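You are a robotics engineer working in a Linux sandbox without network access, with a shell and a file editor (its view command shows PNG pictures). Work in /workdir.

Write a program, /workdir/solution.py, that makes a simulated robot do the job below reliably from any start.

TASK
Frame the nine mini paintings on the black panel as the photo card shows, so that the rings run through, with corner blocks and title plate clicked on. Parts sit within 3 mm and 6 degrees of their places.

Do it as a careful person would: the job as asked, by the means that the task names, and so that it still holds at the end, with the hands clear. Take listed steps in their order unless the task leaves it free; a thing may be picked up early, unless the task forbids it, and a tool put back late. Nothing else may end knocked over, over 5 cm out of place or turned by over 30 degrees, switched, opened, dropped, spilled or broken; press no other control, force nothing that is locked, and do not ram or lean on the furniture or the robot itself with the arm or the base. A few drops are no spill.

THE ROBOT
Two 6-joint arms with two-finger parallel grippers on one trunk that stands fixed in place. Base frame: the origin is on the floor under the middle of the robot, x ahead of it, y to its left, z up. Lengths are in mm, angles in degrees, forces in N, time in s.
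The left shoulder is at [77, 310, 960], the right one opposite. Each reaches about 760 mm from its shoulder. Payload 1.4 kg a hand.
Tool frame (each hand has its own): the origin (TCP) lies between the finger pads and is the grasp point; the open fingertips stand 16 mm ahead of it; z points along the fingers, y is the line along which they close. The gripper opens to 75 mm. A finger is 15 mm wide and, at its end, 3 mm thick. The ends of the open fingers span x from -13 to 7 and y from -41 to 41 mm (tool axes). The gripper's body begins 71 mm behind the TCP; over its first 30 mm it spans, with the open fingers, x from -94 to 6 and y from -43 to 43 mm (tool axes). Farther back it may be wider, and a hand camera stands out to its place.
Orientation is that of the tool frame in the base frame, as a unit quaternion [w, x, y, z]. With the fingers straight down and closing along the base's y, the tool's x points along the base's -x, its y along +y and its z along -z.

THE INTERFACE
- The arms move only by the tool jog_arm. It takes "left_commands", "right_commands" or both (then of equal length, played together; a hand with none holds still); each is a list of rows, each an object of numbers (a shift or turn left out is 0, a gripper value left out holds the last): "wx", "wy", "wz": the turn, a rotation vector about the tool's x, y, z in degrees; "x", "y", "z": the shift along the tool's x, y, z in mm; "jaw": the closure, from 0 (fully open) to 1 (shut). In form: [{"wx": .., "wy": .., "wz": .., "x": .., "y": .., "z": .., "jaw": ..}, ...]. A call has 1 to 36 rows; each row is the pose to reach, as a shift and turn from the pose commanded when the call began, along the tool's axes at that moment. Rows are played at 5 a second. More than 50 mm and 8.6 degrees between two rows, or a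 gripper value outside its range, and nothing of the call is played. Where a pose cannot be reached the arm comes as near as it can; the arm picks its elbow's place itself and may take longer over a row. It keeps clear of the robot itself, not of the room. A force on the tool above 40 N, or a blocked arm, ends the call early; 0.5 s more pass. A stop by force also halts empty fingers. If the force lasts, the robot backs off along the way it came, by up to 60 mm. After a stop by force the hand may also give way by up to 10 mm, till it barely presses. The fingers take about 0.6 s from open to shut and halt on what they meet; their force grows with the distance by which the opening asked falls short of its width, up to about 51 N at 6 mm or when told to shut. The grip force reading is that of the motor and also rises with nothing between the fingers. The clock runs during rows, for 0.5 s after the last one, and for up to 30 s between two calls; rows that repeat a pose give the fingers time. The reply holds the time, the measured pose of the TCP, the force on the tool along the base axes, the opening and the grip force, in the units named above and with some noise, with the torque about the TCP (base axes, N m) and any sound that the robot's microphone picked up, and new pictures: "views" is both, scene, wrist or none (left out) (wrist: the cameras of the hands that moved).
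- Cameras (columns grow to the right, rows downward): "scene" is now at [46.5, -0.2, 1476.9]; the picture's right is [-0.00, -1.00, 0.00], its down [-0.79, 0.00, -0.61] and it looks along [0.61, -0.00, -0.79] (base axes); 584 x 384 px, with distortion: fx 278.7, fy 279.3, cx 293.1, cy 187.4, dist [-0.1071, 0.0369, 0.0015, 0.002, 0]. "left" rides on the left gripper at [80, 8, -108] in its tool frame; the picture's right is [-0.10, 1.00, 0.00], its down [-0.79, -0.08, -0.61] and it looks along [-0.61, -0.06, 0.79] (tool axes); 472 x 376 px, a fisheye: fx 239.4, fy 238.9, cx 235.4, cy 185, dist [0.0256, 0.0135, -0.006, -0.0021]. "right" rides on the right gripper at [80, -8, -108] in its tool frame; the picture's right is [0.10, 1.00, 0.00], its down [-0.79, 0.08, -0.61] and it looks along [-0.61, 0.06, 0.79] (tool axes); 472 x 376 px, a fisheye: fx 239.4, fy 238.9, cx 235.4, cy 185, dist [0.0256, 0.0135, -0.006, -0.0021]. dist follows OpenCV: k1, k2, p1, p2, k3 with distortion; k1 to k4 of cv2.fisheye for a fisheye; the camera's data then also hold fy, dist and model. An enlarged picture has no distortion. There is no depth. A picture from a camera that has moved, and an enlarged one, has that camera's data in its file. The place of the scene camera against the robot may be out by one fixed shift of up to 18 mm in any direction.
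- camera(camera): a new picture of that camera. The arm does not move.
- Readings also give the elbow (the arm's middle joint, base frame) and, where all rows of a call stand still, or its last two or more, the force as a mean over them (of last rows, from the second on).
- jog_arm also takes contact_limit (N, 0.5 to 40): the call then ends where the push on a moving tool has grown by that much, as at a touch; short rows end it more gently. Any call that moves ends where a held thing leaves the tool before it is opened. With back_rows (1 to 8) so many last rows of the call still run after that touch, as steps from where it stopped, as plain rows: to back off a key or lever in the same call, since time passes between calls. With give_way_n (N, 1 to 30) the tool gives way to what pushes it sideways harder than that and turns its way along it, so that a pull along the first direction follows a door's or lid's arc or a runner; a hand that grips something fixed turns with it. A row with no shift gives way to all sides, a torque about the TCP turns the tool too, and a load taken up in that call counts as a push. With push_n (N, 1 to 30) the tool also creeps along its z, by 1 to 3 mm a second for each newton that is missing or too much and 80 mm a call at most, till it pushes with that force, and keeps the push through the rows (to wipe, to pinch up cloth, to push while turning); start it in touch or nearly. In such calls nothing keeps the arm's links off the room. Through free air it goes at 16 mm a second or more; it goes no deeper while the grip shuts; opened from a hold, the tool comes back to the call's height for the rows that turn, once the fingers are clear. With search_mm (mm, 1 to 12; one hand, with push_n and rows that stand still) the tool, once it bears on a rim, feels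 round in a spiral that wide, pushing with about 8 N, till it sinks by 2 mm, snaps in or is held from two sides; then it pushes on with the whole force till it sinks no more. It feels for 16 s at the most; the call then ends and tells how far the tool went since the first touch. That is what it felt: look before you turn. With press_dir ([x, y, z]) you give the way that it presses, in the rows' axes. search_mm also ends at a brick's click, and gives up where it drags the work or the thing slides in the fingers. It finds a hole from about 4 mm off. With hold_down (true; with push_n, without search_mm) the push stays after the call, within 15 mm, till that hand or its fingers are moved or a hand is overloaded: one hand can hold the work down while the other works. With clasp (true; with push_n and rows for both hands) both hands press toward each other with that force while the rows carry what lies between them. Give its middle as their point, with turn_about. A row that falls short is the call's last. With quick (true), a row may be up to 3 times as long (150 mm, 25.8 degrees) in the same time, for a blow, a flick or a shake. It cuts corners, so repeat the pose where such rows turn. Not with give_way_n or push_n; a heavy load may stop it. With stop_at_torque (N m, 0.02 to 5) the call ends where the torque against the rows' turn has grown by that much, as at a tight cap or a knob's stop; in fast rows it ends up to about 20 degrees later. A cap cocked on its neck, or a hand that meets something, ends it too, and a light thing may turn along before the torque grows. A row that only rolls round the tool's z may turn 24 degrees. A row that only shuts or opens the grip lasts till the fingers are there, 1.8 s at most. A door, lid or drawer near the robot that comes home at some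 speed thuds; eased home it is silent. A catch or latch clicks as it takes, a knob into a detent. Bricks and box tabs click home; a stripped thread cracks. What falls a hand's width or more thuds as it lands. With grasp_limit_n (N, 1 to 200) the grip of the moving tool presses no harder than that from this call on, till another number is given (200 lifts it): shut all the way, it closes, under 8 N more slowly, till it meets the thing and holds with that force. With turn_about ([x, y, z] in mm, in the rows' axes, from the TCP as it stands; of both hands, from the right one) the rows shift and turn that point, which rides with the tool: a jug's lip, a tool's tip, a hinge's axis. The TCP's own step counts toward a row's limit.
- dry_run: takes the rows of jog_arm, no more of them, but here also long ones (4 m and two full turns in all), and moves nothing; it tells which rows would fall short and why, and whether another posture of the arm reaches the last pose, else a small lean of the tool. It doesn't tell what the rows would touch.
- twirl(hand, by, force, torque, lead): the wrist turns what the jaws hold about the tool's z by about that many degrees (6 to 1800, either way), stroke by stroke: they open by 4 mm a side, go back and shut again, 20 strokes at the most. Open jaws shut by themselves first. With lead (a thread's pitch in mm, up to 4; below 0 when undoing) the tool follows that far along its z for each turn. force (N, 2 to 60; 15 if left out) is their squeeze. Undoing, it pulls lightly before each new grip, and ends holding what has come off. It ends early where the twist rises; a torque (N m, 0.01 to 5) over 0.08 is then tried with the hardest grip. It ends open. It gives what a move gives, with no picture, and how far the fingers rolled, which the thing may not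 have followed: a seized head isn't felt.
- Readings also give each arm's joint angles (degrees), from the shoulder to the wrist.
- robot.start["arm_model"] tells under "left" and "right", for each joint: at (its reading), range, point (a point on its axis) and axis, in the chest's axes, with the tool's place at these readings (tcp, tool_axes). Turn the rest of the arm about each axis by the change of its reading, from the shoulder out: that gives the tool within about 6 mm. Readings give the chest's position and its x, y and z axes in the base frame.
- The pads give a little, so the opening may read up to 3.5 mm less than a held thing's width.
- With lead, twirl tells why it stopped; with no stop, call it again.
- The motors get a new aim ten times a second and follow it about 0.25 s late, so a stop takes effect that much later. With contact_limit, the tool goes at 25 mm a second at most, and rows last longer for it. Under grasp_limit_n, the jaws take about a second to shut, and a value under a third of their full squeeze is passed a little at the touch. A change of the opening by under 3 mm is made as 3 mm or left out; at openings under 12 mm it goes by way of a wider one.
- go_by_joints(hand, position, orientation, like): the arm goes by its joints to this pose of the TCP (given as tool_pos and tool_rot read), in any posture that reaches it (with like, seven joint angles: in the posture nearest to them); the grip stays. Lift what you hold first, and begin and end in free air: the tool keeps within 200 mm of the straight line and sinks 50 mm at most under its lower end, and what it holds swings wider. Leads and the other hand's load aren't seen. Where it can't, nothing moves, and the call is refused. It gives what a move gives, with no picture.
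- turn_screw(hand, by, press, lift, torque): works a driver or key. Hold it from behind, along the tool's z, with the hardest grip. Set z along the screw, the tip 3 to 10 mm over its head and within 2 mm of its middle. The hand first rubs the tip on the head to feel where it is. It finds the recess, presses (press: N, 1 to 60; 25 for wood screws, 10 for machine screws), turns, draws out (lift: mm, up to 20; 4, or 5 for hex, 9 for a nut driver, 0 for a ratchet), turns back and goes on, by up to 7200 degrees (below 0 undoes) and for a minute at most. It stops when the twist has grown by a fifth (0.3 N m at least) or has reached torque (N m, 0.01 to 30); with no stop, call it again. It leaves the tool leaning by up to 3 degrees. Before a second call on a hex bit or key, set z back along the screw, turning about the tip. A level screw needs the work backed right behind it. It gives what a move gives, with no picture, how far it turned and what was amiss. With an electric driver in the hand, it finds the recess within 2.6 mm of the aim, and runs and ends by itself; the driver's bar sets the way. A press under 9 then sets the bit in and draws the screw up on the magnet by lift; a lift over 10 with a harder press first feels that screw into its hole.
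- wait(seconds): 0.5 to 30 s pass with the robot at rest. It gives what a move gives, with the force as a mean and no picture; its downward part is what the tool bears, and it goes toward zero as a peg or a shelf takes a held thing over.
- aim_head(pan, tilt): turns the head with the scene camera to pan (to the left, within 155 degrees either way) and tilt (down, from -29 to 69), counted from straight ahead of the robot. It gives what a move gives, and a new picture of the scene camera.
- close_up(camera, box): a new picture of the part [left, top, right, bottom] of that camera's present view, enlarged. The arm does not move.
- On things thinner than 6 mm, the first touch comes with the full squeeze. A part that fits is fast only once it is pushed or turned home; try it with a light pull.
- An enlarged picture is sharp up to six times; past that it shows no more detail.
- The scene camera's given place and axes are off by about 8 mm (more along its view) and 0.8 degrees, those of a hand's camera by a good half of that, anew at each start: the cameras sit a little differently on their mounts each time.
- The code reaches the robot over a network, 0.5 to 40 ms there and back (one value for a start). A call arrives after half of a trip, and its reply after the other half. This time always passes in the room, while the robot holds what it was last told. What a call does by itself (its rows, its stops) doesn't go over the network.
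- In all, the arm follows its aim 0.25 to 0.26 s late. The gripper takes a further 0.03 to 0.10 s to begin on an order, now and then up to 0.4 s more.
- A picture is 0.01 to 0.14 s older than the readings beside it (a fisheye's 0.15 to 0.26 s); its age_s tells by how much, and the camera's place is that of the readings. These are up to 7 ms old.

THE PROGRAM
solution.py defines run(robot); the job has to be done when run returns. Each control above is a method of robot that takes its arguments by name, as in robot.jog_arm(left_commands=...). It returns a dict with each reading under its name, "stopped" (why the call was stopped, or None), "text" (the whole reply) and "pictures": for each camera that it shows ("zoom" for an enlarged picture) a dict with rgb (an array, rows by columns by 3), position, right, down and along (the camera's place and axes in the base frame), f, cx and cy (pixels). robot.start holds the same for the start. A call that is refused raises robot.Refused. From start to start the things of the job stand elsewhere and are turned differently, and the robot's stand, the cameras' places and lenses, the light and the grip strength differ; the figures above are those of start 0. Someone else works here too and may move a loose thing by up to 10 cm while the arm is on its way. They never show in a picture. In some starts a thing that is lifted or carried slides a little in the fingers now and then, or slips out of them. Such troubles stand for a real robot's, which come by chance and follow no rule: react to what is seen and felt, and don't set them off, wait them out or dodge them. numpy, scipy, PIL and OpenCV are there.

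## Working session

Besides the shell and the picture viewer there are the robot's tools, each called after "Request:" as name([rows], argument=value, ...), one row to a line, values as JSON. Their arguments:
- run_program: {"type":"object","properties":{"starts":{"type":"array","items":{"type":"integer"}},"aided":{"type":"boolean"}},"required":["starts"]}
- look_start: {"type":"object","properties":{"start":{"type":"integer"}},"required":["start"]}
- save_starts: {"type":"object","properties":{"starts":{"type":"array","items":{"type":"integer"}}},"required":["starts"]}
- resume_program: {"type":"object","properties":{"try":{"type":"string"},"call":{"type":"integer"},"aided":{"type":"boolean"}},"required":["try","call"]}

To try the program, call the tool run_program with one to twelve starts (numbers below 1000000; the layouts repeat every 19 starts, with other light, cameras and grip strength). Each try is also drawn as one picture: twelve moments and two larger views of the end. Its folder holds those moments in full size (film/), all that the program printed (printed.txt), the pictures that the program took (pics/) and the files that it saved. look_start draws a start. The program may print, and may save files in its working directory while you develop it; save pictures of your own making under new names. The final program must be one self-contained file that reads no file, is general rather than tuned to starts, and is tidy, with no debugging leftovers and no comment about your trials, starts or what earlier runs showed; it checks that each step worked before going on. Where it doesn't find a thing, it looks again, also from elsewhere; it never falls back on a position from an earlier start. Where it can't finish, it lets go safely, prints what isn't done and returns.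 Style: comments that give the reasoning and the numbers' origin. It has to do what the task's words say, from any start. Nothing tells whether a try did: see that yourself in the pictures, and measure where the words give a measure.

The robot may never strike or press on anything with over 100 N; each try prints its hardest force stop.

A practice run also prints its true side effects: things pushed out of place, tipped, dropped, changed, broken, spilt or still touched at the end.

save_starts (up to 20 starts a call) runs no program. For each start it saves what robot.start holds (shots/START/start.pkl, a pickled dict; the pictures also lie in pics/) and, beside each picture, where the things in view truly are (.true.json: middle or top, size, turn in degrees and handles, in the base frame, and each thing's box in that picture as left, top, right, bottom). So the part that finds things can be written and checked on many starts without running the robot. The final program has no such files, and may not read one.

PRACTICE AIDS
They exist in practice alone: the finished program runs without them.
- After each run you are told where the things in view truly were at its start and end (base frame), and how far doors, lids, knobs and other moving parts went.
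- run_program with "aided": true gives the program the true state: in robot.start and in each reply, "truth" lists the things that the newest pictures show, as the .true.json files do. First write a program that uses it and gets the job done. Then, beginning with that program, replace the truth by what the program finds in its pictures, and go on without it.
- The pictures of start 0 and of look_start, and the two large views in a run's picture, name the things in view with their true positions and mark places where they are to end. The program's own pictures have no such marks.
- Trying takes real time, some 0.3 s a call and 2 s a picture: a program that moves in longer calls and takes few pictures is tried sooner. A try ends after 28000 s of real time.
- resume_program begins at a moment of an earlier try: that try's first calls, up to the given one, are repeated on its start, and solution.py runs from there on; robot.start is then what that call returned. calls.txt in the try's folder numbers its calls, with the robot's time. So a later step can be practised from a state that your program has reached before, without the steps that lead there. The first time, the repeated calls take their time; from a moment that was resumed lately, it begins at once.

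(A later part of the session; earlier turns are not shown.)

```bash
cd /workdir; cat src/50_plan.py src/55_head.py
```

```text
# ----------------------------------------------------------------------------
# Planning: which hand takes a part how, and where it has to be set down on
# the way. Costs are in rough units of risk; a fresh grip costs REGRIP.
# ----------------------------------------------------------------------------

REGRIP = 4.0
HOVER = 40.0            # a hand has to reach this far above each grip, too
LEANS = np.arange(-40, 56, 5)
CORNER_DROP = 4.0       # a corner block is let go this high, as the fingertips come down on the rails


class Grasp:
    """A tool pose in a thing's frame. A lean above zero lowers the camera."""

    def __init__(self, frame, width, lean, cost=0.0, fit_to_seat=True):
        self.frame, self.width, self.lean, self.cost, self.fit_to_seat = frame, width, lean, cost, fit_to_seat


def pinch(height, depth, floor, lean):
    """The tool with its tips `depth` past a point on the z axis, but no lower than `floor`."""
    sin, cos = abs(math.sin(math.radians(lean))), math.cos(math.radians(lean))
    half = (FINGER_FRONT - FINGER[-1][1]) / 2
    if cos > 0.3:
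        depth = min(depth, (height - floor - half * sin) / cos)
    return shift(z=height) @ turn(y=180 - lean) @ shift(half - FINGER_FRONT, 0, depth - FINGER_TIP)


def all_grasps():
    """Grips across the middle for exact work, and off the middle for things at the end of the reach."""
    grasps = {kind: [] for kind in KINDS}
    for lean in LEANS:
        for yaw, (offset, floor, cost) in itertools.product((0, 90, 180, 270), ((0, 4, 0), (0, 9, 2), (-16, 4, 2))):
            frame = turn(z=yaw) @ shift(offset) @ pinch(9.5, 7, floor, lean)
            grasps[PAINTING].append(Grasp(frame, 50, lean, cost, offset == 0))
        for yaw, offset in itertools.product((0, 180), (0, -26, 26)):
            frame = turn(z=yaw) @ shift(offset) @ pinch(7.5, 5, 2.5, lean)
            grasps[PLATE].append(Grasp(frame, 22, lean, abs(offset) / 12, offset == 0))
        # 25 mm off the middle of a rail, its near end comes into the camera's view.
        for yaw, offset in itertools.product((0, 180), (-80, -55, -25, 15, 55, 80)):
            frame = turn(z=yaw) @ shift(offset) @ pinch(19, 6, 10, lean)
            cost = abs(offset + 25) / 50 + (offset / 60) ** 2
            grasps[RAIL].append(Grasp(frame, 20, lean, cost))
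            if abs(lean) <= 30 and lean % 10 == 0:  # for a rail on its side, or upside down
                along = turn(z=yaw) @ shift(offset)
                sideways = shift(z=13) @ turn(x=-90) @ along @ pinch(6, 4, 0.5, lean)
                grasps[RAIL] += [Grasp(sideways, 26, lean, cost, False),
                                 Grasp(turn(x=180) @ along @ pinch(-4, 5, -10, lean), 20, lean, cost, False)]
    for lean, yaw in itertools.product(range(-175, 181, 5), (0, 90, 180, 270)):
        if lean % 10 == 0 or abs(lean) < 60:
            grasps[CORNER].append(Grasp(turn(z=yaw) @ pinch(30.75, 9, 0, lean), 34, lean, 0, False))
        if -15 <= lean <= 35:  # the camera sees the stem, and the tips stay high enough over the rails
            grasps[CORNER].append(Grasp(turn(z=yaw) @ pinch(30.75, 9, 22.5, lean), 34, lean, 0.1))
        if 30 <= lean < 60:
            grasps[CORNER].append(Grasp(turn(z=yaw) @ shift(-10) @ pinch(30.75, 9, 0, lean), 34, lean, 1.5, False))
    return grasps


GRASPS = all_grasps()


@functools.lru_cache(maxsize=None)
def hand_points(opening):
    """The fingers' ends, whose place is well known, and the rest of the hand."""
    points = gripper_points(opening)
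    return points[points[:, 2] > -30], points[points[:, 2] <= -30]


def clear_of(terrain, tools, opening, margin):
    """Whether the hand can come down to these poses. Its body needs more room than its tips."""
    tips, body = (transform(tools, points) for points in hand_points(round(opening)))
    return (terrain.gap(tips, margin) > 0) & (terrain.gap(body, 3 + 3 * margin) > 4 * margin)


def crowding(terrain, tools, width):
    """Nothing where 8 mm are free beside each finger, too much where there are not even 3."""
    return np.where(clear_of(terrain, tools, width + 6, 1), 1.2 * ~clear_of(terrain, tools, width + 16, 3), np.inf)


def angles_to(tools, other):
    return np.degrees(np.arccos(np.clip(((tools[..., :3, :3] * other[:3, :3]).sum(axis=(-1, -2)) - 1) / 2, -1, 1)))


def strain(arm, tools):
    """The cost of these poses for an arm: near its limits it cannot correct its aim."""
    read = shift(*-arm.errors[10:13]) @ tools
    room = np.minimum(Posture(arm.base, read).room, Posture(arm.base, shift(z=HOVER) @ read).room + 2)
    lean = np.degrees(np.arccos(np.clip(-tools[..., 2, 2], -1, 1)))
    costs = np.where(room < 3, np.inf, np.maximum(14 - room, 0) ** 2 / 40 + (lean / 30) ** 2)
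    for failure in arm.failures:  # what has failed is not the first choice again
        near = np.linalg.norm(tools[..., :2, 3] - failure[:2, 3], axis=-1) < 25
        costs = costs + near * (0.7 + 1.5 * (angles_to(tools, failure) < 15))
    return costs


def grasp_costs(arms, terrain, frame, grasps):
    """The cost of each grasp on a thing at this pose, one row for each arm."""
    tools = frame @ np.array([grasp.frame for grasp in grasps])
    costs = np.array([strain(arm, tools) for arm in arms])
    widths = np.array([grasp.width for grasp in grasps])
    for width in set(widths):
        some = np.flatnonzero((widths == width) & (costs < np.inf).any(axis=0))
        costs[:, some] += crowding(terrain, tools[some], width)
    return costs


class Step:
    """One pick and put, or one nudge. The goal is given in the panel's frame if it is a seat."""

    def __init__(self, cost, part, arm=None, grasp=None, goal=None, seat=None, rest=None, push=None):
        self.cost, self.part, self.arm, self.grasp = cost, part, arm, grasp
        self.goal, self.seat, self.rest, self.push = goal, seat, rest, push


class Spots:
    """Level places with room around them, and the ways to set one part down there."""

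    def __init__(self, arms, bench, part, kept_free):
        kind, self.arms, self.grasps = part.kind, arms, GRASPS[part.kind]
        self.terrain, taken = bench.terrain(part), Terrain(bench.things(part) + kept_free, bench.level)
        places = table_grid(0, 35).reshape(-1, 3)
        places = places[bench.within(places, 45) & (places[:, 0] < 640)]
        self.held, self.rest, risks = [], [], []
        for (held, rest), yaw in itertools.product(kind.drops, range(0, 360, 30)):
            room = 0 if np.allclose(held, rest) else 2.5  # for the finger under a part that is to tip over
            held, rest = (self.grounded(kind, turn(z=yaw) @ frame) for frame in (held, rest))
            points = places[:, None] + transform(held, kind.skin[::3])
            level = taken.at(points, -6).min(axis=1)
            fine = ((taken.at(points, 9).max(axis=1) < level + 0.5) & (level < bench.level + BOARD_THICKNESS + 0.5)
                    & bench.within(points, 12).all(axis=1))
            for (x, y, _), z in zip(places[fine], level[fine]):
                self.held.append(shift(x, y, z + room) @ held)
                self.rest.append(shift(x, y, z) @ rest)
                # Tipping over is less sure than setting down, and by the edge a slip ends on the floor.
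                risks.append(REGRIP * (2 if room else 1) + max(110 - bench.from_edge(self.rest[-1][:3, 3]), 0) / 30)
        self.risks = np.float32(risks)
        self.put, self.take = (self.rough_costs(frames) for frames in (self.held, self.rest))
        self.checked = set()

    @staticmethod
    def grounded(kind, frame):
        frame = frame @ shift(*-kind.middle)
        return shift(z=-transform(frame, kind.skin)[:, 2].min()) @ frame

    def rough_costs(self, frames):
        """Costs by place, arm and grasp, with only the table top in the way."""
        grips = np.array([grasp.frame for grasp in self.grasps])
        bodies = np.array([transform(grasp.frame, hand_points(grasp.width + 6)[1]) for grasp in self.grasps])
        costs = np.full((len(frames), len(self.arms), len(grips)), np.inf, np.float32)
        for tilt, indices in itertools.groupby(range(len(frames)), lambda index: tuple(frames[index][2, :3].round(3))):
            some, able = np.array(list(indices)), np.flatnonzero((bodies @ tilt).min(axis=1) > -20)
            for chunk in np.array_split(some, 1 + len(some) // 400):
                tools = np.array([frames[index] for index in chunk])[:, None] @ grips[able]
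                for row, arm in enumerate(self.arms):
                    costs[chunk[:, None], row, able] = strain(arm, tools)
        return costs

    def check(self, index):
        """Puts the true costs of a place in for its rough ones. Tells whether that was done before."""
        if index in self.checked:
            return True
        self.checked.add(index)
        self.put[index], self.take[index] = (grasp_costs(self.arms, self.terrain, frames[index], self.grasps)
                                             for frames in (self.held, self.rest))
        return False

    def route(self, first, last, stops):
        """The cheapest way with this many stops: its cost, and its first arm, grasp and place.

        `first` and `last` hold the costs of taking the part and of seating it, by arm and
        grasp. Without `last` the way ends at its last stop.
        """
        own = np.array([grasp.cost for grasp in self.grasps], np.float32)
        while self.held:
            ahead, choices = last, []
            for _ in range(stops):
                takes = self.take + own + (0 if ahead is None else np.float32(ahead))
                takes = takes.reshape(len(takes), -1)
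                onward = self.put + (takes.min(axis=1) + self.risks)[:, None, None]
                ahead = onward.min(axis=0)
                choices.append((onward.argmin(axis=0), takes.argmin(axis=1)))
            total = first + ahead
            grip, places = total.argmin(), []
            if total.min() == np.inf:
                break
            for place_for, grip_for in reversed(choices):
                places.append(place_for.flat[grip])
                grip = grip_for[places[-1]]
            if all([self.check(place) for place in places]):
                return (total.min(), *np.unravel_index(total.argmin(), total.shape), places[0])
        return np.inf, 0, 0, None


class Nudge:
    """A stroke of the shut fingers that moves a part along the table. With a pivot it swings the part."""

    PRESS = 10.0    # sent this much too low, the leaning hand presses with about 3 N

    def __init__(self, tools, way, press, pivot, cost):
        self.tools, self.way, self.press, self.pivot, self.cost = np.array(tools), way, press, pivot, cost
        self.lever = None if pivot is None else np.cross(self.tools[0, :3] @ (0, 0, FINGER_TIP, 1) - pivot, way)[2]
        self.longest = 120 if pivot is None else int(min(120, 0.8 * abs(self.lever)))

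    def motion(self, distance):
        if self.pivot is None:
            return shift(*self.way * distance)
        return turn_about((0, 0, math.degrees(distance / self.lever)), self.pivot)


def nudges(part, bearing, terrain):
    """The strokes for fingers that lean along this bearing.

    Rolled a quarter turn, the camera is clear of the table at any lean, and the hand
    reaches 60 mm farther than it can grip. It draws a part by pressing on its far top
    edge, which also keeps it from toppling, or a flat one by pressing on its top. A long
    part is swung by drawing or pushing one of its ends.
    """
    ahead, aside, _ = rotation((0, 0, bearing)).T
    points, middle = transform(part.pose, part.kind.skin), part.middle()
    across = (points - middle) @ aside
    lengthy = part.kind in (RAIL, PLATE) and np.ptp(across) > 0.8 * part.kind.size[0]
    for share in (0, -0.42, 0.42, -0.25, 0.25) if lengthy else [0]:
        line = share * np.ptp(across)
        under = points[np.abs(across - line) < 8]
        under = under + np.outer(line - (under - middle) @ aside, aside)
        near = under[(under @ ahead).argmin()]
        pivot = points[(across * share).argmin()] if share else None
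        hooks, tops, pokes = [], [], []
        for lean, roll in itertools.product(range(20, 66, 5), (-90, 90)):
            axes = turn(z=bearing) @ turn(y=180 - lean)

            def placed(point, thickness, back):
                return shift(*point) @ axes @ shift(-thickness, 0, back - FINGER_TIP) @ turn(z=roll)

            # A finger is 2.9 mm thick at its tip and tapers by 9 degrees, so 4.2 mm at 8 mm behind it.
            if lean >= 40:
                hooks.append(placed(under[(under @ (axes @ turn(y=-9))[:3, 0]).argmin()], 4.2, 8))
                tops.append(placed((*(near + 14 * ahead)[:2], under[:, 2].max()), 2.9, 0))
            pokes.append(placed((*(near - 10 * ahead)[:2], terrain.at(near) + 2.5), 2.9, 0))
        if abs(share) != 0.25:
            yield Nudge(hooks, -ahead, Nudge.PRESS, pivot, 0)
        if part.kind is PAINTING:
            yield Nudge(tops, -ahead, Nudge.PRESS, pivot, 2)
        if part.kind is not CORNER:
            yield Nudge(pokes, ahead, 0, pivot, 1)


class Planner:
    """The next step for the bench as it stands."""

    def __init__(self, bench, arms, sweep=None):
        self.bench, self.arms, self.kept_free = bench, arms, [(sweep, np.eye(4))] if sweep else []
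        self.seatings = {}
        # Seats are judged with the frame finished, so that the order of the work blocks none.
        beside = [(part.shape, part.pose) for part in bench.lying() if not bench.on_panel(part)]
        seated = [(kind.shape, bench.panel @ seat) for kind in KINDS for seat in kind.seats]
        self.finished = Terrain(bench.fixtures() + beside + seated, bench.level)

    def takings(self, part):
        """The costs of taking a part, by arm and grasp. One that is held has only the grip that it has."""
        grasps = GRASPS[part.kind]
        if part.grip:
            return np.array([[0 if (arm, grasp) == part.grip else np.inf for grasp in grasps] for arm in self.arms])
        return grasp_costs(self.arms, self.bench.terrain(part), part.pose, grasps) + [grasp.cost for grasp in grasps]

    def seating(self, kind, seat):
        """The ways in which a part fits this seat: (costs by arm and grasp, seat, pose)."""
        if (kind, seat) not in self.seatings:
            grasps, lift = GRASPS[kind], shift(z=CORNER_DROP if kind is CORNER else 0)
            # The lower the camera, the flatter it sees the seat.
            extra = [(grasp.lean / (20 if grasp.lean > 0 else 35)) ** 2 if grasp.fit_to_seat and -25 <= grasp.lean <= 35
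                     else np.inf for grasp in grasps]
            frames = [kind.seats[seat] @ turn(z=yaw) for yaw in range(0, 360, kind.same)]
            self.seatings[kind, seat] = [
                (grasp_costs(self.arms, self.finished, lift @ self.bench.panel @ frame, grasps) + extra, seat, frame)
                for frame in frames]
        return self.seatings[kind, seat]

    def endings(self, part, seats):
        return [way for seat in seats for way in self.seating(part.kind, seat)]

    def direct(self, part, seats):
        """The best way to bring a part to one of these seats with one grip."""
        first, best = self.takings(part), Step(np.inf, part)
        for last, seat, frame in self.endings(part, seats):
            total = first + last
            if total.min() < best.cost:
                arm, grasp = np.unravel_index(total.argmin(), total.shape)
                best = Step(total.min(), part, self.arms[arm], GRASPS[part.kind][grasp], frame, seat)
        return best

    def staged(self, part, seats=()):
        """The first step of the best way by places on the table: to one of these seats, or only aside."""
        first, best, aside = self.takings(part), Step(np.inf, part), not seats
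        last = None if aside else np.min([costs for costs, _, _ in self.endings(part, seats)], axis=0)
        if first.min() < np.inf and (aside or last.min() < np.inf):
            spots = Spots(self.arms, self.bench, part, self.kept_free)
            for stops in (1,) if aside else (1, 2, 3):
                if first.min() + stops * REGRIP < best.cost:
                    cost, arm, grasp, place = spots.route(first, last, stops)
                    if cost < best.cost:
                        best = Step(cost, part, self.arms[arm], GRASPS[part.kind][grasp],
                                    spots.held[place], rest=spots.rest[place])
        return best

    def awkwardness(self, part, terrain, frame):
        """The cost of the best grip on a part at this pose. Where there is none, it grows with the reach that lacks."""
        grasps = GRASPS[part.kind]
        costs = grasp_costs(self.arms, terrain, frame, grasps) + [grasp.cost for grasp in grasps]
        tools = frame @ np.array([grasp.frame for grasp in grasps])
        room = max(Posture(arm.base, tools[tools[:, 2, 2] < -0.75]).room.max() for arm in self.arms)
        return min(costs.min(), 15 + max(3 - room, 0) / 2)

    def nudged(self, part):
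        """The best way to move a part along the table to where it can be gripped, or nearer to that."""
        terrain, points = self.bench.terrain(part), transform(part.pose, part.kind.skin)
        best, now = Step(np.inf, part), self.awkwardness(part, terrain, part.pose)
        ground = terrain.at(points).max() + 1
        for nudge in (nudge for bearing in range(-120, 121, 15) for nudge in nudges(part, bearing, terrain)):
            costs = np.array([strain(arm, nudge.tools) for arm in self.arms])
            for distance in range(0, nudge.longest + 1, 10):
                tools, motion = shift(*nudge.way * distance) @ nudge.tools, nudge.motion(distance)
                able = clear_of(terrain, tools, 0, 1) & np.isfinite([strain(arm, tools) for arm in self.arms])
                costs, moved = np.where(able, costs, np.inf), transform(motion, points)
                if (costs.min() >= best.cost or terrain.at(moved, min(distance // 10, 3)).max() > ground
                        or self.bench.from_edge(moved).min() < 20):
                    break
                then = self.awkwardness(part, terrain, motion @ part.pose)
                cost = costs.min() + nudge.cost + then + distance / 60
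                if then < now - 1 and cost < best.cost:
                    arm, index = np.unravel_index(costs.argmin(), costs.shape)
                    best = Step(cost, part, self.arms[arm], Grasp(inverse(part.pose) @ nudge.tools[index], 0, 0),
                                rest=motion @ part.pose, push=(nudge.way * distance, nudge.press))
        return best

    def next_step(self, parts, seats_for, aside=False, limit=np.inf):
        """The cheapest pick and put for one of these parts, or None. The easy ones go first and make room."""
        for step in sorted((self.direct(part, seats_for(part)) for part in parts), key=lambda step: step.cost):
            seats = seats_for(step.part)
            if step.cost > REGRIP + 1 and (seats or aside):
                step = min(step, self.staged(step.part, () if aside else seats), key=lambda step: step.cost)
            if step.cost < limit:
                return step
        return None

    def next_nudge(self, parts):
        step = min(map(self.nudged, parts), key=lambda step: step.cost, default=None)
        return step if step and step.cost < np.inf else None
# ----------------------------------------------------------------------------
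# The head. All places are kept in the frame of its camera, levelled on the panel.
# ----------------------------------------------------------------------------

class Head:
    TILT = 54           # the table's whole depth is then in view, and so is the card
    TABLE_LEVEL = 750   # a first guess at the panel's face, good to 45 mm

    def __init__(self, robot):
        self.robot, self.pan, self.correction = robot, None, np.eye(4)

    def aim(self, pan):
        if pan != self.pan:
            self.pan, self.picture = pan, self.robot.aim_head(pan=pan, tilt=self.TILT)['pictures']['scene']

    def view(self, picture):
        return View(picture, given_pose(picture) @ self.correction)

    def enlarged(self, points, border=0):
        view = self.view(self.picture)
        box = box_around(view.project(points), border, view, least=40)
        return self.robot.close_up(camera='scene', box=box)['pictures']['zoom']

    def survey(self, level, pan=0):
        """The table in six enlarged tiles, which show three times as much detail as the plain picture."""
        self.aim(pan)
        camera = self.view(self.picture).camera
        tiles = [self.enlarged(transform(camera, 500 * (rectangle(0.72, 0.46, 1, (x, y)))))
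                 for y in (-0.1, 0.32) for x in (-0.66, 0, 0.66)]
        return Survey(self.view(stitched(tiles)), level)

    def read_card(self):
        """The card, found in the plain picture and read from an enlarged one; or None."""
        picture = self.robot.camera(camera='scene')['pictures']['scene']
        lens = np.array([[picture['f'], 0, picture['cx']], [0, picture['f'], picture['cy']], [0, 0, 1]])
        straight = cv2.undistort(picture['rgb'], lens, np.array(picture['dist']))
        rough = Card.find(self.view(dict(picture, rgb=straight, model=None)))
        return rough and (Card.find(self.view(self.enlarged(transform(rough.frame, Card.DRAWING), 10))) or rough)

    def first_look(self):
        """The bench with its parts. If the panel or the card is not seen ahead, the head turns."""
        for pan in (0, 20, -20):
            survey = self.survey(self.TABLE_LEVEL, pan)
            fit = find_panel(survey, PANEL, self.TABLE_LEVEL, 45)
            if fit.support < 0.5:
                continue
            camera = survey.view.camera
            righting = turn_about(turn_onto(fit.pose[:3, 2], Z_AXIS), camera[:3, 3])
            self.correction = self.correction @ inverse(camera) @ righting @ camera
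            survey.view.camera = righting @ camera
            card = self.read_card()
            if card:
                bench = Bench(survey, righting @ fit.pose, card)
                bench.find_parts(survey)
                return bench
        return None
```

```bash
cd /workdir; cat src/60_hands.py
```

```text
# ----------------------------------------------------------------------------
# The work of one hand. It looks before and after each step.
# ----------------------------------------------------------------------------

CRUISE = 64.0   # over the table: 17 mm above the tallest thing, and no hard fall for a part that slips
# The shut fingers with their tips at the origin, in all the ways in which they can press on it.
PRESSES = np.array([turn(z=yaw) @ turn(y=180 - lean) @ turn(x=tilt) @ shift(1, 0, -FINGER_TIP)
                    for yaw in range(0, 360, 15) for lean in range(-25, 26, 5) for tilt in (-12, 0, 12)])


class Trouble(Exception):
    """A step has not worked. The table is looked over and the work is planned anew."""


def upright(position, yaw=0.0):
    """The tool with its fingers down and its camera facing along `yaw`."""
    return shift(*position) @ turn(z=yaw) @ turn(y=180)


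def fit_load(view, shape, hold, others, loyalty):
    """A held part's fit. The fingers hold its sides; along them it may have slid or swung.

    The farther it is to have gone, the better it has to fit, and by `loyalty` at the least.
    """
    pivot = np.array([0, 0, FINGER_TIP - 6])
    moves = np.array(list(itertools.product(np.arange(-9, 9.1, 0.75), [0], np.arange(-6, 6.1, 0.75))))

    def doubt(move, swing):
        return 0.004 * ((move ** 2).sum(axis=-1) + (swing / 1.5) ** 2)

    def merit(fit):
        motion = fit.pose @ inverse(hold)
        return fit.support - doubt(transform(motion, pivot) - pivot, rotation_vector(motion)[1])

    kept = refine(shape, hold, [view], [0.003] * 6, others, (3,), pivot)
    fits = [refine(shape, hold, [view], [1.5, 0.4, 1.5, 0.3, 1.5, 0.3], others, (6, 3, 3), pivot)]
    for swing in range(-8, 9, 4) if kept.support < 0.8 or not loyalty else ():
        frame = turn_about((0, swing, 0), pivot) @ hold
        scores = moved_scores(view, shape, frame, moves, others, 2) - doubt(moves, swing)
        for _ in range(1 if swing else 3):
            move = moves[scores.argmax()]
            scores[np.linalg.norm(moves - move, axis=1) < 2] = -1
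            fits.append(refine(shape, shift(*move) @ frame, [view], [2.5, 0.4, 2.5, 0.3, 2.5, 0.3], others, (5, 3, 3), pivot, hold))
    best = max(fits, key=merit)
    return best if merit(best) > kept.support + loyalty else kept


class Hand:
    # How far a thing may be from where it was last seen: three shifts, three turns.
    PANEL_DOUBT = np.array([0.7, 0.7, 0.05, 0.02, 0.02, 0.2])
    PART_DOUBT = np.array([3.0, 3.0, 0.5, 0.3, 0.3, 3.0])
    LEANING_DOUBT = np.array([3.0, 3.0, 2.5, 4.0, 4.0, 3.0])

    def __init__(self, robot, name):
        self.arm, self.side = Arm(robot, name), 1 if name == 'left' else -1
        self.bench, self.parked, self.ready = None, False, False

    # Getting about.

    def travel(self, tool, opening=None):
        arm, self.parked = self.arm, False
        points = arm.points(max(arm.opening, opening or 0))
        arm.settle()
        rows = arm.route(tool, points, self.bench.level + CRUISE if self.bench else 0)
        if self.bench:
            card, frame = self.bench.stand
            for retreat in (60, 120, 200):
                swept = transform(inverse(frame) @ shift(*arm.errors[10:13]) @ np.array(rows), points)
                gaps = card.distance(swept.reshape(-1, 3), 60.0).reshape(len(rows), -1).min(axis=1)
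                if gaps.min() > min(25, gaps[0] - 3, gaps[-1] - 3):
                    break
                rows = arm.route(tool, points, self.bench.level + CRUISE, retreat)
        self.check(arm.jog(rows, opening))

    def move(self, tool, **options):
        self.check(self.arm.move(tool, **options))

    def check(self, went_through):
        if not went_through:
            raise Trouble(self.arm.reply['stopped'])

    def park(self):
        """Beside the trunk, where the hand hides nothing from the head and is out of the other's way."""
        if not self.parked:
            self.travel(upright(self.arm.base + (70, 260 * self.side, 0), 75 * self.side))
            self.parked = True

    def above(self, tool, gap, opening=None):
        """The pose raised till the hand and its load are `gap` above all that is near them."""
        points = np.vstack([self.arm.points(opening), self.arm.points(0)])
        lack = gap - self.bench.terrain().gap(transform(tool, points), round(gap * 0.8))
        return shift(z=max(lack, 0)) @ tool

    def lower(self, tool, limit=8):
        """Goes down gently. Tells by how much it falls short. Friction can feign a touch, so it tries again."""
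        for _ in range(3):
            before = self.arm.tool()
            arrived = self.arm.move(tool, step=5, contact_limit=limit)
            short = self.arm.tool()[2, 3] - tool[2, 3]
            if arrived or short < 2 or apart(before, self.arm.tool())[0] < 1:
                break
        return short

    # Looking.

    def locate(self, view, shape, guesses, others):
        """Where a thing is, of which `guesses` hold likely poses and their doubts; None if it is not there.

        What differs from the expected is shared out between the thing's pose and the
        arm's errors, so that the hand is then right against the thing.
        """
        tool = self.arm.tool()
        tcp, lever, best = tool[:3, 3], np.eye(6), (0.0,)
        for wide in (False, True):
            for frame, doubt in guesses:
                lever[:3, 3:] = np.radians(np.cross(np.eye(3), tcp - frame[:3, 3])).T
                own = lever @ np.diag(doubt ** 2) @ lever.T
                spread = np.sqrt(self.arm.spread() ** 2 + np.diag(own))
                starts = [frame]
                if wide:
                    distance = length(frame[:3, 3] - view.camera[:3, 3])
                    angle = min(math.degrees(3 * spread[:3].max() / distance) + spread[3:5].max(), 12)
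                    starts = slide_guesses(shape, frame, view, others, angle, rolls=np.array([-1.3, 0, 1.3]) * spread[5],
                                           scales=1 + np.array([-1.5, 0, 1.5]) * spread[2] / distance)
                for start in starts:
                    fit = refine(shape, start, [view], 3 * spread, others, pivot=tcp, prior=frame)
                    seen = frame @ inverse(fit.pose) @ tool
                    # A fit is the less likely the farther it strays, and the freer it was to do so.
                    score = fit.support - 0.004 * ((twist_between(tool, seen) / spread) ** 2).sum() - 0.01 * doubt[3]
                    best = max(best, (score, frame, seen, fit.covariance, own), key=lambda item: item[0])
            if best[0] > 0.68:
                break
        if best[0] < 0.42:
            return None
        _, frame, seen, covariance, own = best
        twist = -own @ self.arm.learn(seen, covariance + own)
        return shift(*twist[:3]) @ turn_about(twist[3:], tcp) @ frame

    def picture_of(self, points, border=12):
        return self.arm.close_up(transform(inverse(self.arm.tool()), points), border)

    def find_part(self, part):
        """Finds a loose part. Tells whether it is the way round that the plan took it to be."""
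        bench = self.bench
        view = self.arm.view(self.picture_of(transform(part.pose, part.shape.corners), 30))
        ground, guesses = bench.terrain(part), []
        for frame in [ground.rest(part.kind, part.pose, margin) for margin in (0, -3, 3)]:
            if all(max(apart(frame, other)) > 0.5 for other, _ in guesses):
                flat = min(abs(frame[2, 2] - lying[2, 2]) for lying in part.kind.lyings) < 1e-4
                guesses.append((frame, self.PART_DOUBT if flat else self.LEANING_DOUBT))
        if np.ptp(ground.at(transform(part.pose, part.kind.skin), 3)) > 0.5:
            guesses.append((part.pose, self.LEANING_DOUBT))
        found = self.locate(view, part.shape, guesses, bench.things(part))
        if found is None:
            bench.misses.append((part.kind, part.middle()))
            raise Trouble(f'the {part} is not where it was')
        part.pose = found
        return bench.identify(view, part)

    def find_panel(self, picture, *left_out):
        bench = self.bench
        others = [(part.shape, part.pose) for part in bench.loose() + list(left_out)] + bench.fixtures()[1:]
        found = self.locate(self.arm.view(picture, load=True), bench.assembly(*left_out),
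                            [(bench.panel, self.PANEL_DOUBT)], others)
        if found is None:
            raise Trouble('the panel is not where it was')
        bench.move_panel(found)

    def find_load(self, picture, known=True):
        """How the part sits in the fingers.

        Once that is known, only a clearly better fit changes it: the edges of the
        things behind the part would otherwise draw it away bit by bit.
        """
        arm, part = self.arm, self.arm.load
        others = [(shape, inverse(arm.tool()) @ frame) for shape, frame in self.bench.things()]
        fit = fit_load(View(picture, arm.mount, arm.screens()), part.shape, arm.hold, others, 0.08 * known)
        if fit.support < 0.3:
            raise Trouble(f'the {part} is not seen in the fingers')
        arm.hold = fit.pose

    def get_bearings(self):
        """Finds the camera's place on the hand, and the arm's errors from two views of the panel."""
        arm, middle = self.arm, self.bench.panel[:3, 3]
        fits = []
        for yaw in (20, 45, 0):  # facing outward, the black fingers are seen against something light
            self.travel(upright((370, arm.base[1] + 30 * self.side, self.bench.level + 160), yaw * self.side), FULL_OPENING)
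            fits.append(arm.find_fingers())
            if fits[-1].support > 0.8:
                break
        arm.mount = inverse(max(fits, key=lambda fit: fit.support).pose) @ arm.mount
        for bearing, height in ((55, 135), (5, 100)):
            yaw = heading(middle - arm.base) - self.side * (bearing - 35)
            place = middle + rotation((0, 0, yaw)) @ (-150, 0, height)
            place -= unit((place - arm.base) * (1, 1, 0)) * max(0, length((place - arm.base)[:2]) - 440)
            self.travel(upright(place, heading(middle - place)))
            self.find_panel(self.picture_of(transform(self.bench.panel, PANEL.solids[0].corners), 25))
        self.ready = True

    # Taking and letting go.

    def approach(self, place, opening, look):
        """Brings the fingers down to the pose that place() gives, unless a look on the way says no."""
        self.travel(self.above(place(), 18, opening), opening)
        if not look():
            return False
        for _ in range(4):
            self.move(self.above(place(), 5, opening), step=12)
            if not look():
                return False
            miss = twist_between(self.arm.tool(), place())
            if length(miss[:2]) < 2 and length(miss[3:]) < 2:
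                break
        if length(miss[:2]) > 5 or length(miss[3:]) > 6:
            raise Trouble('the hand does not get to its place')
        for _ in range(3):  # the joints' friction leaves the hand up to 4 mm too high or too low
            short = self.lower(place())
            if abs(short) < 1.5:
                break
        if short > 3.5:
            self.arm.move(shift(z=25) @ self.arm.tool(), step=8)
            raise Trouble('the fingers came down on something')
        return True

    def shut(self, width, squeeze):
        """The pads give, so the opening may read up to 3.5 mm under the width."""
        self.arm.grip(0, 3, grasp_limit_n=squeeze)
        if not -4 < self.arm.opening - width < 2.5:
            self.release()
            raise Trouble('the fingers did not close on the part')

    def look_for_holes(self, rail, tool):
        """A rail on its side shows which side its holes are on only to a camera that faces it."""
        tools = np.array([shift(z=45) @ turn_about((0, 0, yaw), tool[:3, 3]) @ tool for yaw in (-90, -70, -50, 50, 70, 90)])
        self.travel(self.above(tools[(strain(self.arm, tools) + (0, 1, 3, 3, 1, 0)).argmin()], 30, 60), 60)
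        return self.find_part(rail)

    def pick(self, part, grasp):
        """Takes a part up. Tells whether it did: one that is not the way round it seemed needs a new plan."""
        arm, ground = self.arm, self.bench.terrain(part)
        spare = next((spare for spare in (24, 18, 13, 9) if clear_of(ground, part.pose @ grasp.frame, grasp.width + spare, 3)), 7)
        opening = min(grasp.width + spare, FULL_OPENING)

        def place():
            tool = part.pose @ grasp.frame
            return shift(z=np.clip(1 - ground.gap(transform(tool, hand_points(round(opening))[0])), 0, 3)) @ tool

        if part.kind is RAIL and abs(part.pose[2, 2]) < 0.7 and not self.look_for_holes(part, place()):
            return False
        if not self.approach(place, opening, lambda: self.find_part(part)):
            return False
        self.shut(grasp.width, part.kind.squeeze)
        # The closing fingers square the part to themselves and centre it.
        hold = inverse(arm.tool()) @ part.pose
        hold = turn_about(turn_onto(hold[:3, :3] @ grasp.frame[:3, 1], Y_AXIS), Z_AXIS * FINGER_TIP) @ hold
        arm.load, arm.hold = part, shift(y=-transform(hold, grasp.frame[:3, 3])[1]) @ hold
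        part.grip, part.clicked, part.looks = (arm, grasp), False, 0
        self.move(self.above(arm.tool(), 18), step=12)
        self.find_load(arm.close_up(transform(arm.hold, part.shape.corners), 20), known=False)
        return True

    def check_load(self):
        """Strikes a part that has slipped out of the fingers off the list, to be looked for anew."""
        part = self.arm.load
        if part and self.arm.grip(None) is not None and self.arm.opening < part.grip[1].width - 6:
            self.bench.parts.remove(part)
            self.arm.load = None

    def release(self, away=Z_AXIS):
        """Opens by 3.5 mm a side, which is clear of the neighbours, and draws the fingers off."""
        arm = self.arm
        if arm.load:
            arm.load.pose, arm.load.grip, arm.load = arm.tool() @ arm.hold, None, None
        arm.grip(min(arm.opening + 7, FULL_OPENING), 3)
        arm.move(shift(*22 * away) @ arm.tool(), step=8)

    def set_down(self, goal, rest):
        arm, part = self.arm, self.arm.load
        self.travel(self.above(goal @ inverse(arm.hold), 12))
        with contextlib.suppress(Trouble):  # the touch tells enough where the picture does not
            self.find_load(arm.close_up(transform(arm.hold, part.shape.corners), 20))
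        if self.lower(shift(z=-3) @ goal @ inverse(arm.hold)) > 9:
            raise Trouble(f'something lies where the {part} was to go')
        self.release(-arm.tool()[:3, 2] if apart(goal, rest)[1] > 1 else Z_AXIS)
        part.pose = rest

    # Seating.

    def picture_of_seat(self, kind, seat, frame):
        """A picture of a part at `frame`, with 35 mm of the panel round its seat."""
        around = rectangle(kind.size[0] + 70, kind.size[1] + 70, 0)
        return self.picture_of(np.vstack([transform(seat, around), transform(frame, kind.shape.corners)]))

    def look_at_seat(self, goal):
        """Where the held part's holes are against its seat, from one picture of both."""
        arm, kind = self.arm, self.arm.load.kind
        picture = self.picture_of_seat(kind, self.bench.panel @ goal, arm.tool() @ arm.hold)
        self.find_load(picture)
        self.find_panel(picture)
        return transform(inverse(self.bench.panel @ goal) @ arm.tool() @ arm.hold, ENTRIES[kind])

    def aim(self, goal, offset):
        """The tool pose that puts the held part at this offset from its seat."""
        return self.bench.panel @ goal @ shift(*offset) @ inverse(self.arm.hold)

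    def line_up(self, goal, offset):
        """Brings the held part 3 mm over its pegs, whose chamfers take up about 1.5 mm of error."""
        kind = self.arm.load.kind
        for _ in range(5):
            self.move(self.aim(goal, offset + (kind.entry + 3) * Z_AXIS), step=12)
            miss = self.look_at_seat(goal) - ENTRIES[kind] - offset
            error = np.linalg.norm(miss[:, :2], axis=1).max()
            if error < 1.1 and np.ptp(miss[:, 2]) < 1.5:
                break
        if error > 3.5:
            raise Trouble(f'the {self.arm.load} cannot be brought over its seat')

    def next_offset(self, goal, misses):
        """Where to try next, after the part has stood on its pegs at these offsets.

        There its height is known. If it was seen at another, it is likely to be off along
        the line of sight, which is also the way in which one picture is least sure.
        """
        eye = (inverse(self.bench.panel @ goal) @ self.arm.tool() @ self.arm.mount)[:3, 3]
        likely = eye / length(eye) * np.clip(np.mean(misses, axis=0)[2] - self.arm.load.kind.entry, -3, 3)
        steps = np.array(list(itertools.product(np.arange(-5, 5.1, 0.5), np.arange(-5, 5.1, 0.5), [0])))
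        tried = np.linalg.norm((likely + steps[:, None] - misses)[..., :2], axis=2).min(axis=1) < 1.8
        costs = np.linalg.norm(steps, axis=1) + 0.7 * np.abs(steps @ unit(np.cross(Z_AXIS, eye))) + 100 * tried
        return likely + steps[costs.argmin()]

    def seat(self, seat, goal):
        arm, part, kind = self.arm, self.arm.load, self.arm.load.kind
        # A corner block has only half a millimetre between the rails' ends: it comes in from outside.
        outward = 4 * np.sign(goal[:3, 3]) @ goal[:3, :3] * (kind is CORNER)
        snaps, offset, misses, drop = arm.snaps, np.zeros(3), [], -1.0
        self.travel(self.above(self.aim(goal, outward), 18))
        self.look_at_seat(goal)
        if kind is CORNER:
            self.move(self.aim(goal, outward + (kind.entry + 5) * Z_AXIS), step=8)
            self.look_at_seat(goal)
            # The fingertips come down on the rails first, and the block falls the rest of the way.
            drop = max(0.0, -self.bench.terrain().gap(transform(self.aim(goal, offset), hand_points(34)[0])))
            if drop > kind.entry - 4:
                raise Trouble(f'the {part} is held too deep to get onto its peg')
        while True:
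            self.line_up(goal, offset)
            self.lower(self.aim(goal, offset + drop * Z_AXIS))
            holes = self.look_at_seat(goal) - ENTRIES[kind]
            # A gentle descent ends about 2 mm short. The limit is halfway from there to the pegs' tops.
            if holes[:, 2].max() - offset[2] < (drop + 2.5 + kind.entry) / 2:
                break
            misses.append(holes.mean(axis=0))
            offset = self.next_offset(goal, misses)
            self.move(shift(z=12) @ arm.tool(), step=4)
            if len(misses) == 5:
                raise Trouble(f'the {part} does not go onto its seat')
        self.release()
        part.seat, part.pose, part.clicked = seat, self.bench.panel @ goal, arm.snaps > snaps
        self.confirm(part)

    def confirm(self, part):
        """Makes sure of a seated part under the hand. One that does not sit right counts as loose again."""
        part.looks += 1
        if self.sits(part) and part.kind.clicks and not part.clicked:
            self.press(part)
        part.home = part.seat is not None and (part.clicked or not part.kind.clicks or part.looks > 2)

    def sits(self, part):
        """Whether a part is down on its seat, and the right way round."""
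        bench, kind = self.bench, part.kind
        picture = self.picture_of_seat(kind, part.pose, part.pose)
        self.find_panel(picture, part)
        seat, view = part.pose, self.arm.view(picture)
        fits = [refine(kind.shape, shift(z=height) @ seat, [view], [1, 1, 5, 2, 2, 2], bench.things(part), (5, 3, 3), prior=seat)
                for height in (0, kind.entry / 2, kind.entry)]
        fit = max(fits, key=lambda fit: fit.support + 0.05 * (fit is fits[0]))
        if fit.support < 0.35:
            bench.parts.remove(part)
            raise Trouble(f'the {part} is not on its seat')
        holes = transform(inverse(seat) @ fit.pose, ENTRIES[kind]) - ENTRIES[kind]
        # A press would tip over a part that is not on its pegs, so before one the fit has to be good.
        doubtful = kind.clicks and not part.clicked and fit.support < 0.48
        if doubtful or holes[:, 2].max() > kind.entry - 2.5 or np.abs(holes[:, :2]).max() > 3:
            part.seat, part.pose = None, fit.pose
        elif not bench.identify(view, part):
            part.seat = None
        return part.seat is not None

    def press(self, part):
        """Presses a part home with the shut fingertips till it clicks.

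        The wrist gives way by some 5 degrees for each N m, so the tips are set as
        nearly under it as the arm's reach allows.
        """
        arm, snaps = self.arm, self.arm.snaps

        def tools(height):
            return shift(*transform(part.pose, 2 * part.kind.middle) + height * Z_AXIS) @ PRESSES

        posture, tips = Posture(arm.base, tools(0)), tools(0)[:, :3] @ (0, 0, FINGER_TIP, 1)
        levers = (np.linalg.norm((tips - posture.wrist)[:, :2], axis=1)
                  + np.abs(np.linalg.norm((tips - arm.base)[:, :2], axis=1) - SHOULDER_OFFSET - posture.radius))
        costs = strain(arm, tools(0)) + levers / 30 + angles_to(tools(0), arm.tool()) / 120
        best = (costs + 100 * ~clear_of(self.bench.terrain(), tools(5), 0, 3)).argmin()
        self.travel(tools(16)[best], 0)
        self.find_panel(self.picture_of_seat(part.kind, part.pose, part.pose))
        self.move(tools(7)[best], step=5)
        arm.push_down(26 if part.looks < 2 else 30, 8)  # push fits are said to take up to about 25 N
        part.clicked = arm.snaps > snaps
        arm.move(shift(z=28) @ arm.tool(), step=7)

    # Moving things along the table.

    def nudge(self, part, grasp, rest, stroke, press):
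        arm = self.arm
        if self.approach(lambda: part.pose @ grasp.frame, 0, lambda: self.find_part(part)):
            start = shift(z=-press) @ arm.command
            went = arm.jog(arm.line(arm.command, start, 5) + arm.line(start, shift(*stroke) @ start, 6))
            arm.jog(arm.line(arm.command, shift(z=30) @ arm.reading, 8))
            part.pose = rest
            self.check(went)

    def slide_panel(self, station, frame, grasp):
        """Draws the panel along by a pad or a painting at `frame`."""
        arm, bench = self.arm, self.bench

        def look():
            self.find_panel(self.picture_of(transform(bench.panel @ frame, rectangle(150, 150, 0))))
            return True

        self.approach(lambda: bench.panel @ frame @ grasp.frame, grasp.width + 12, look)
        self.shut(grasp.width, 40)
        hold = inverse(arm.tool()) @ bench.panel
        end = arm.as_read(station @ inverse(hold))
        try:
            # The panel takes about 9 N, under which the soft wrist trails by 45 mm and 10
            # degrees. So the command is moved on by what is missing, and up or down so as not to press.
            for target in arm.line(arm.reading, end, 15) + [end] * 4:
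                missing = twist_between(arm.reading, target)
                missing[2] = np.clip(arm.force[2] / 4, -3, 3)
                if length(missing[:2]) > 3:
                    self.check(arm.jog(arm.line(arm.command, nudged(arm.command, missing), 6)))
                if apart(arm.command, arm.reading)[0] > 90:
                    raise Trouble('the panel does not slide')
        finally:
            arm.jog(arm.line(arm.command, arm.reading, 10))
            moved = arm.tool() @ hold
            bench.move_panel(shift(*moved[:2, 3], bench.panel[2, 3]) @ turn(z=heading(moved[:3, 0])))
            self.release()
```

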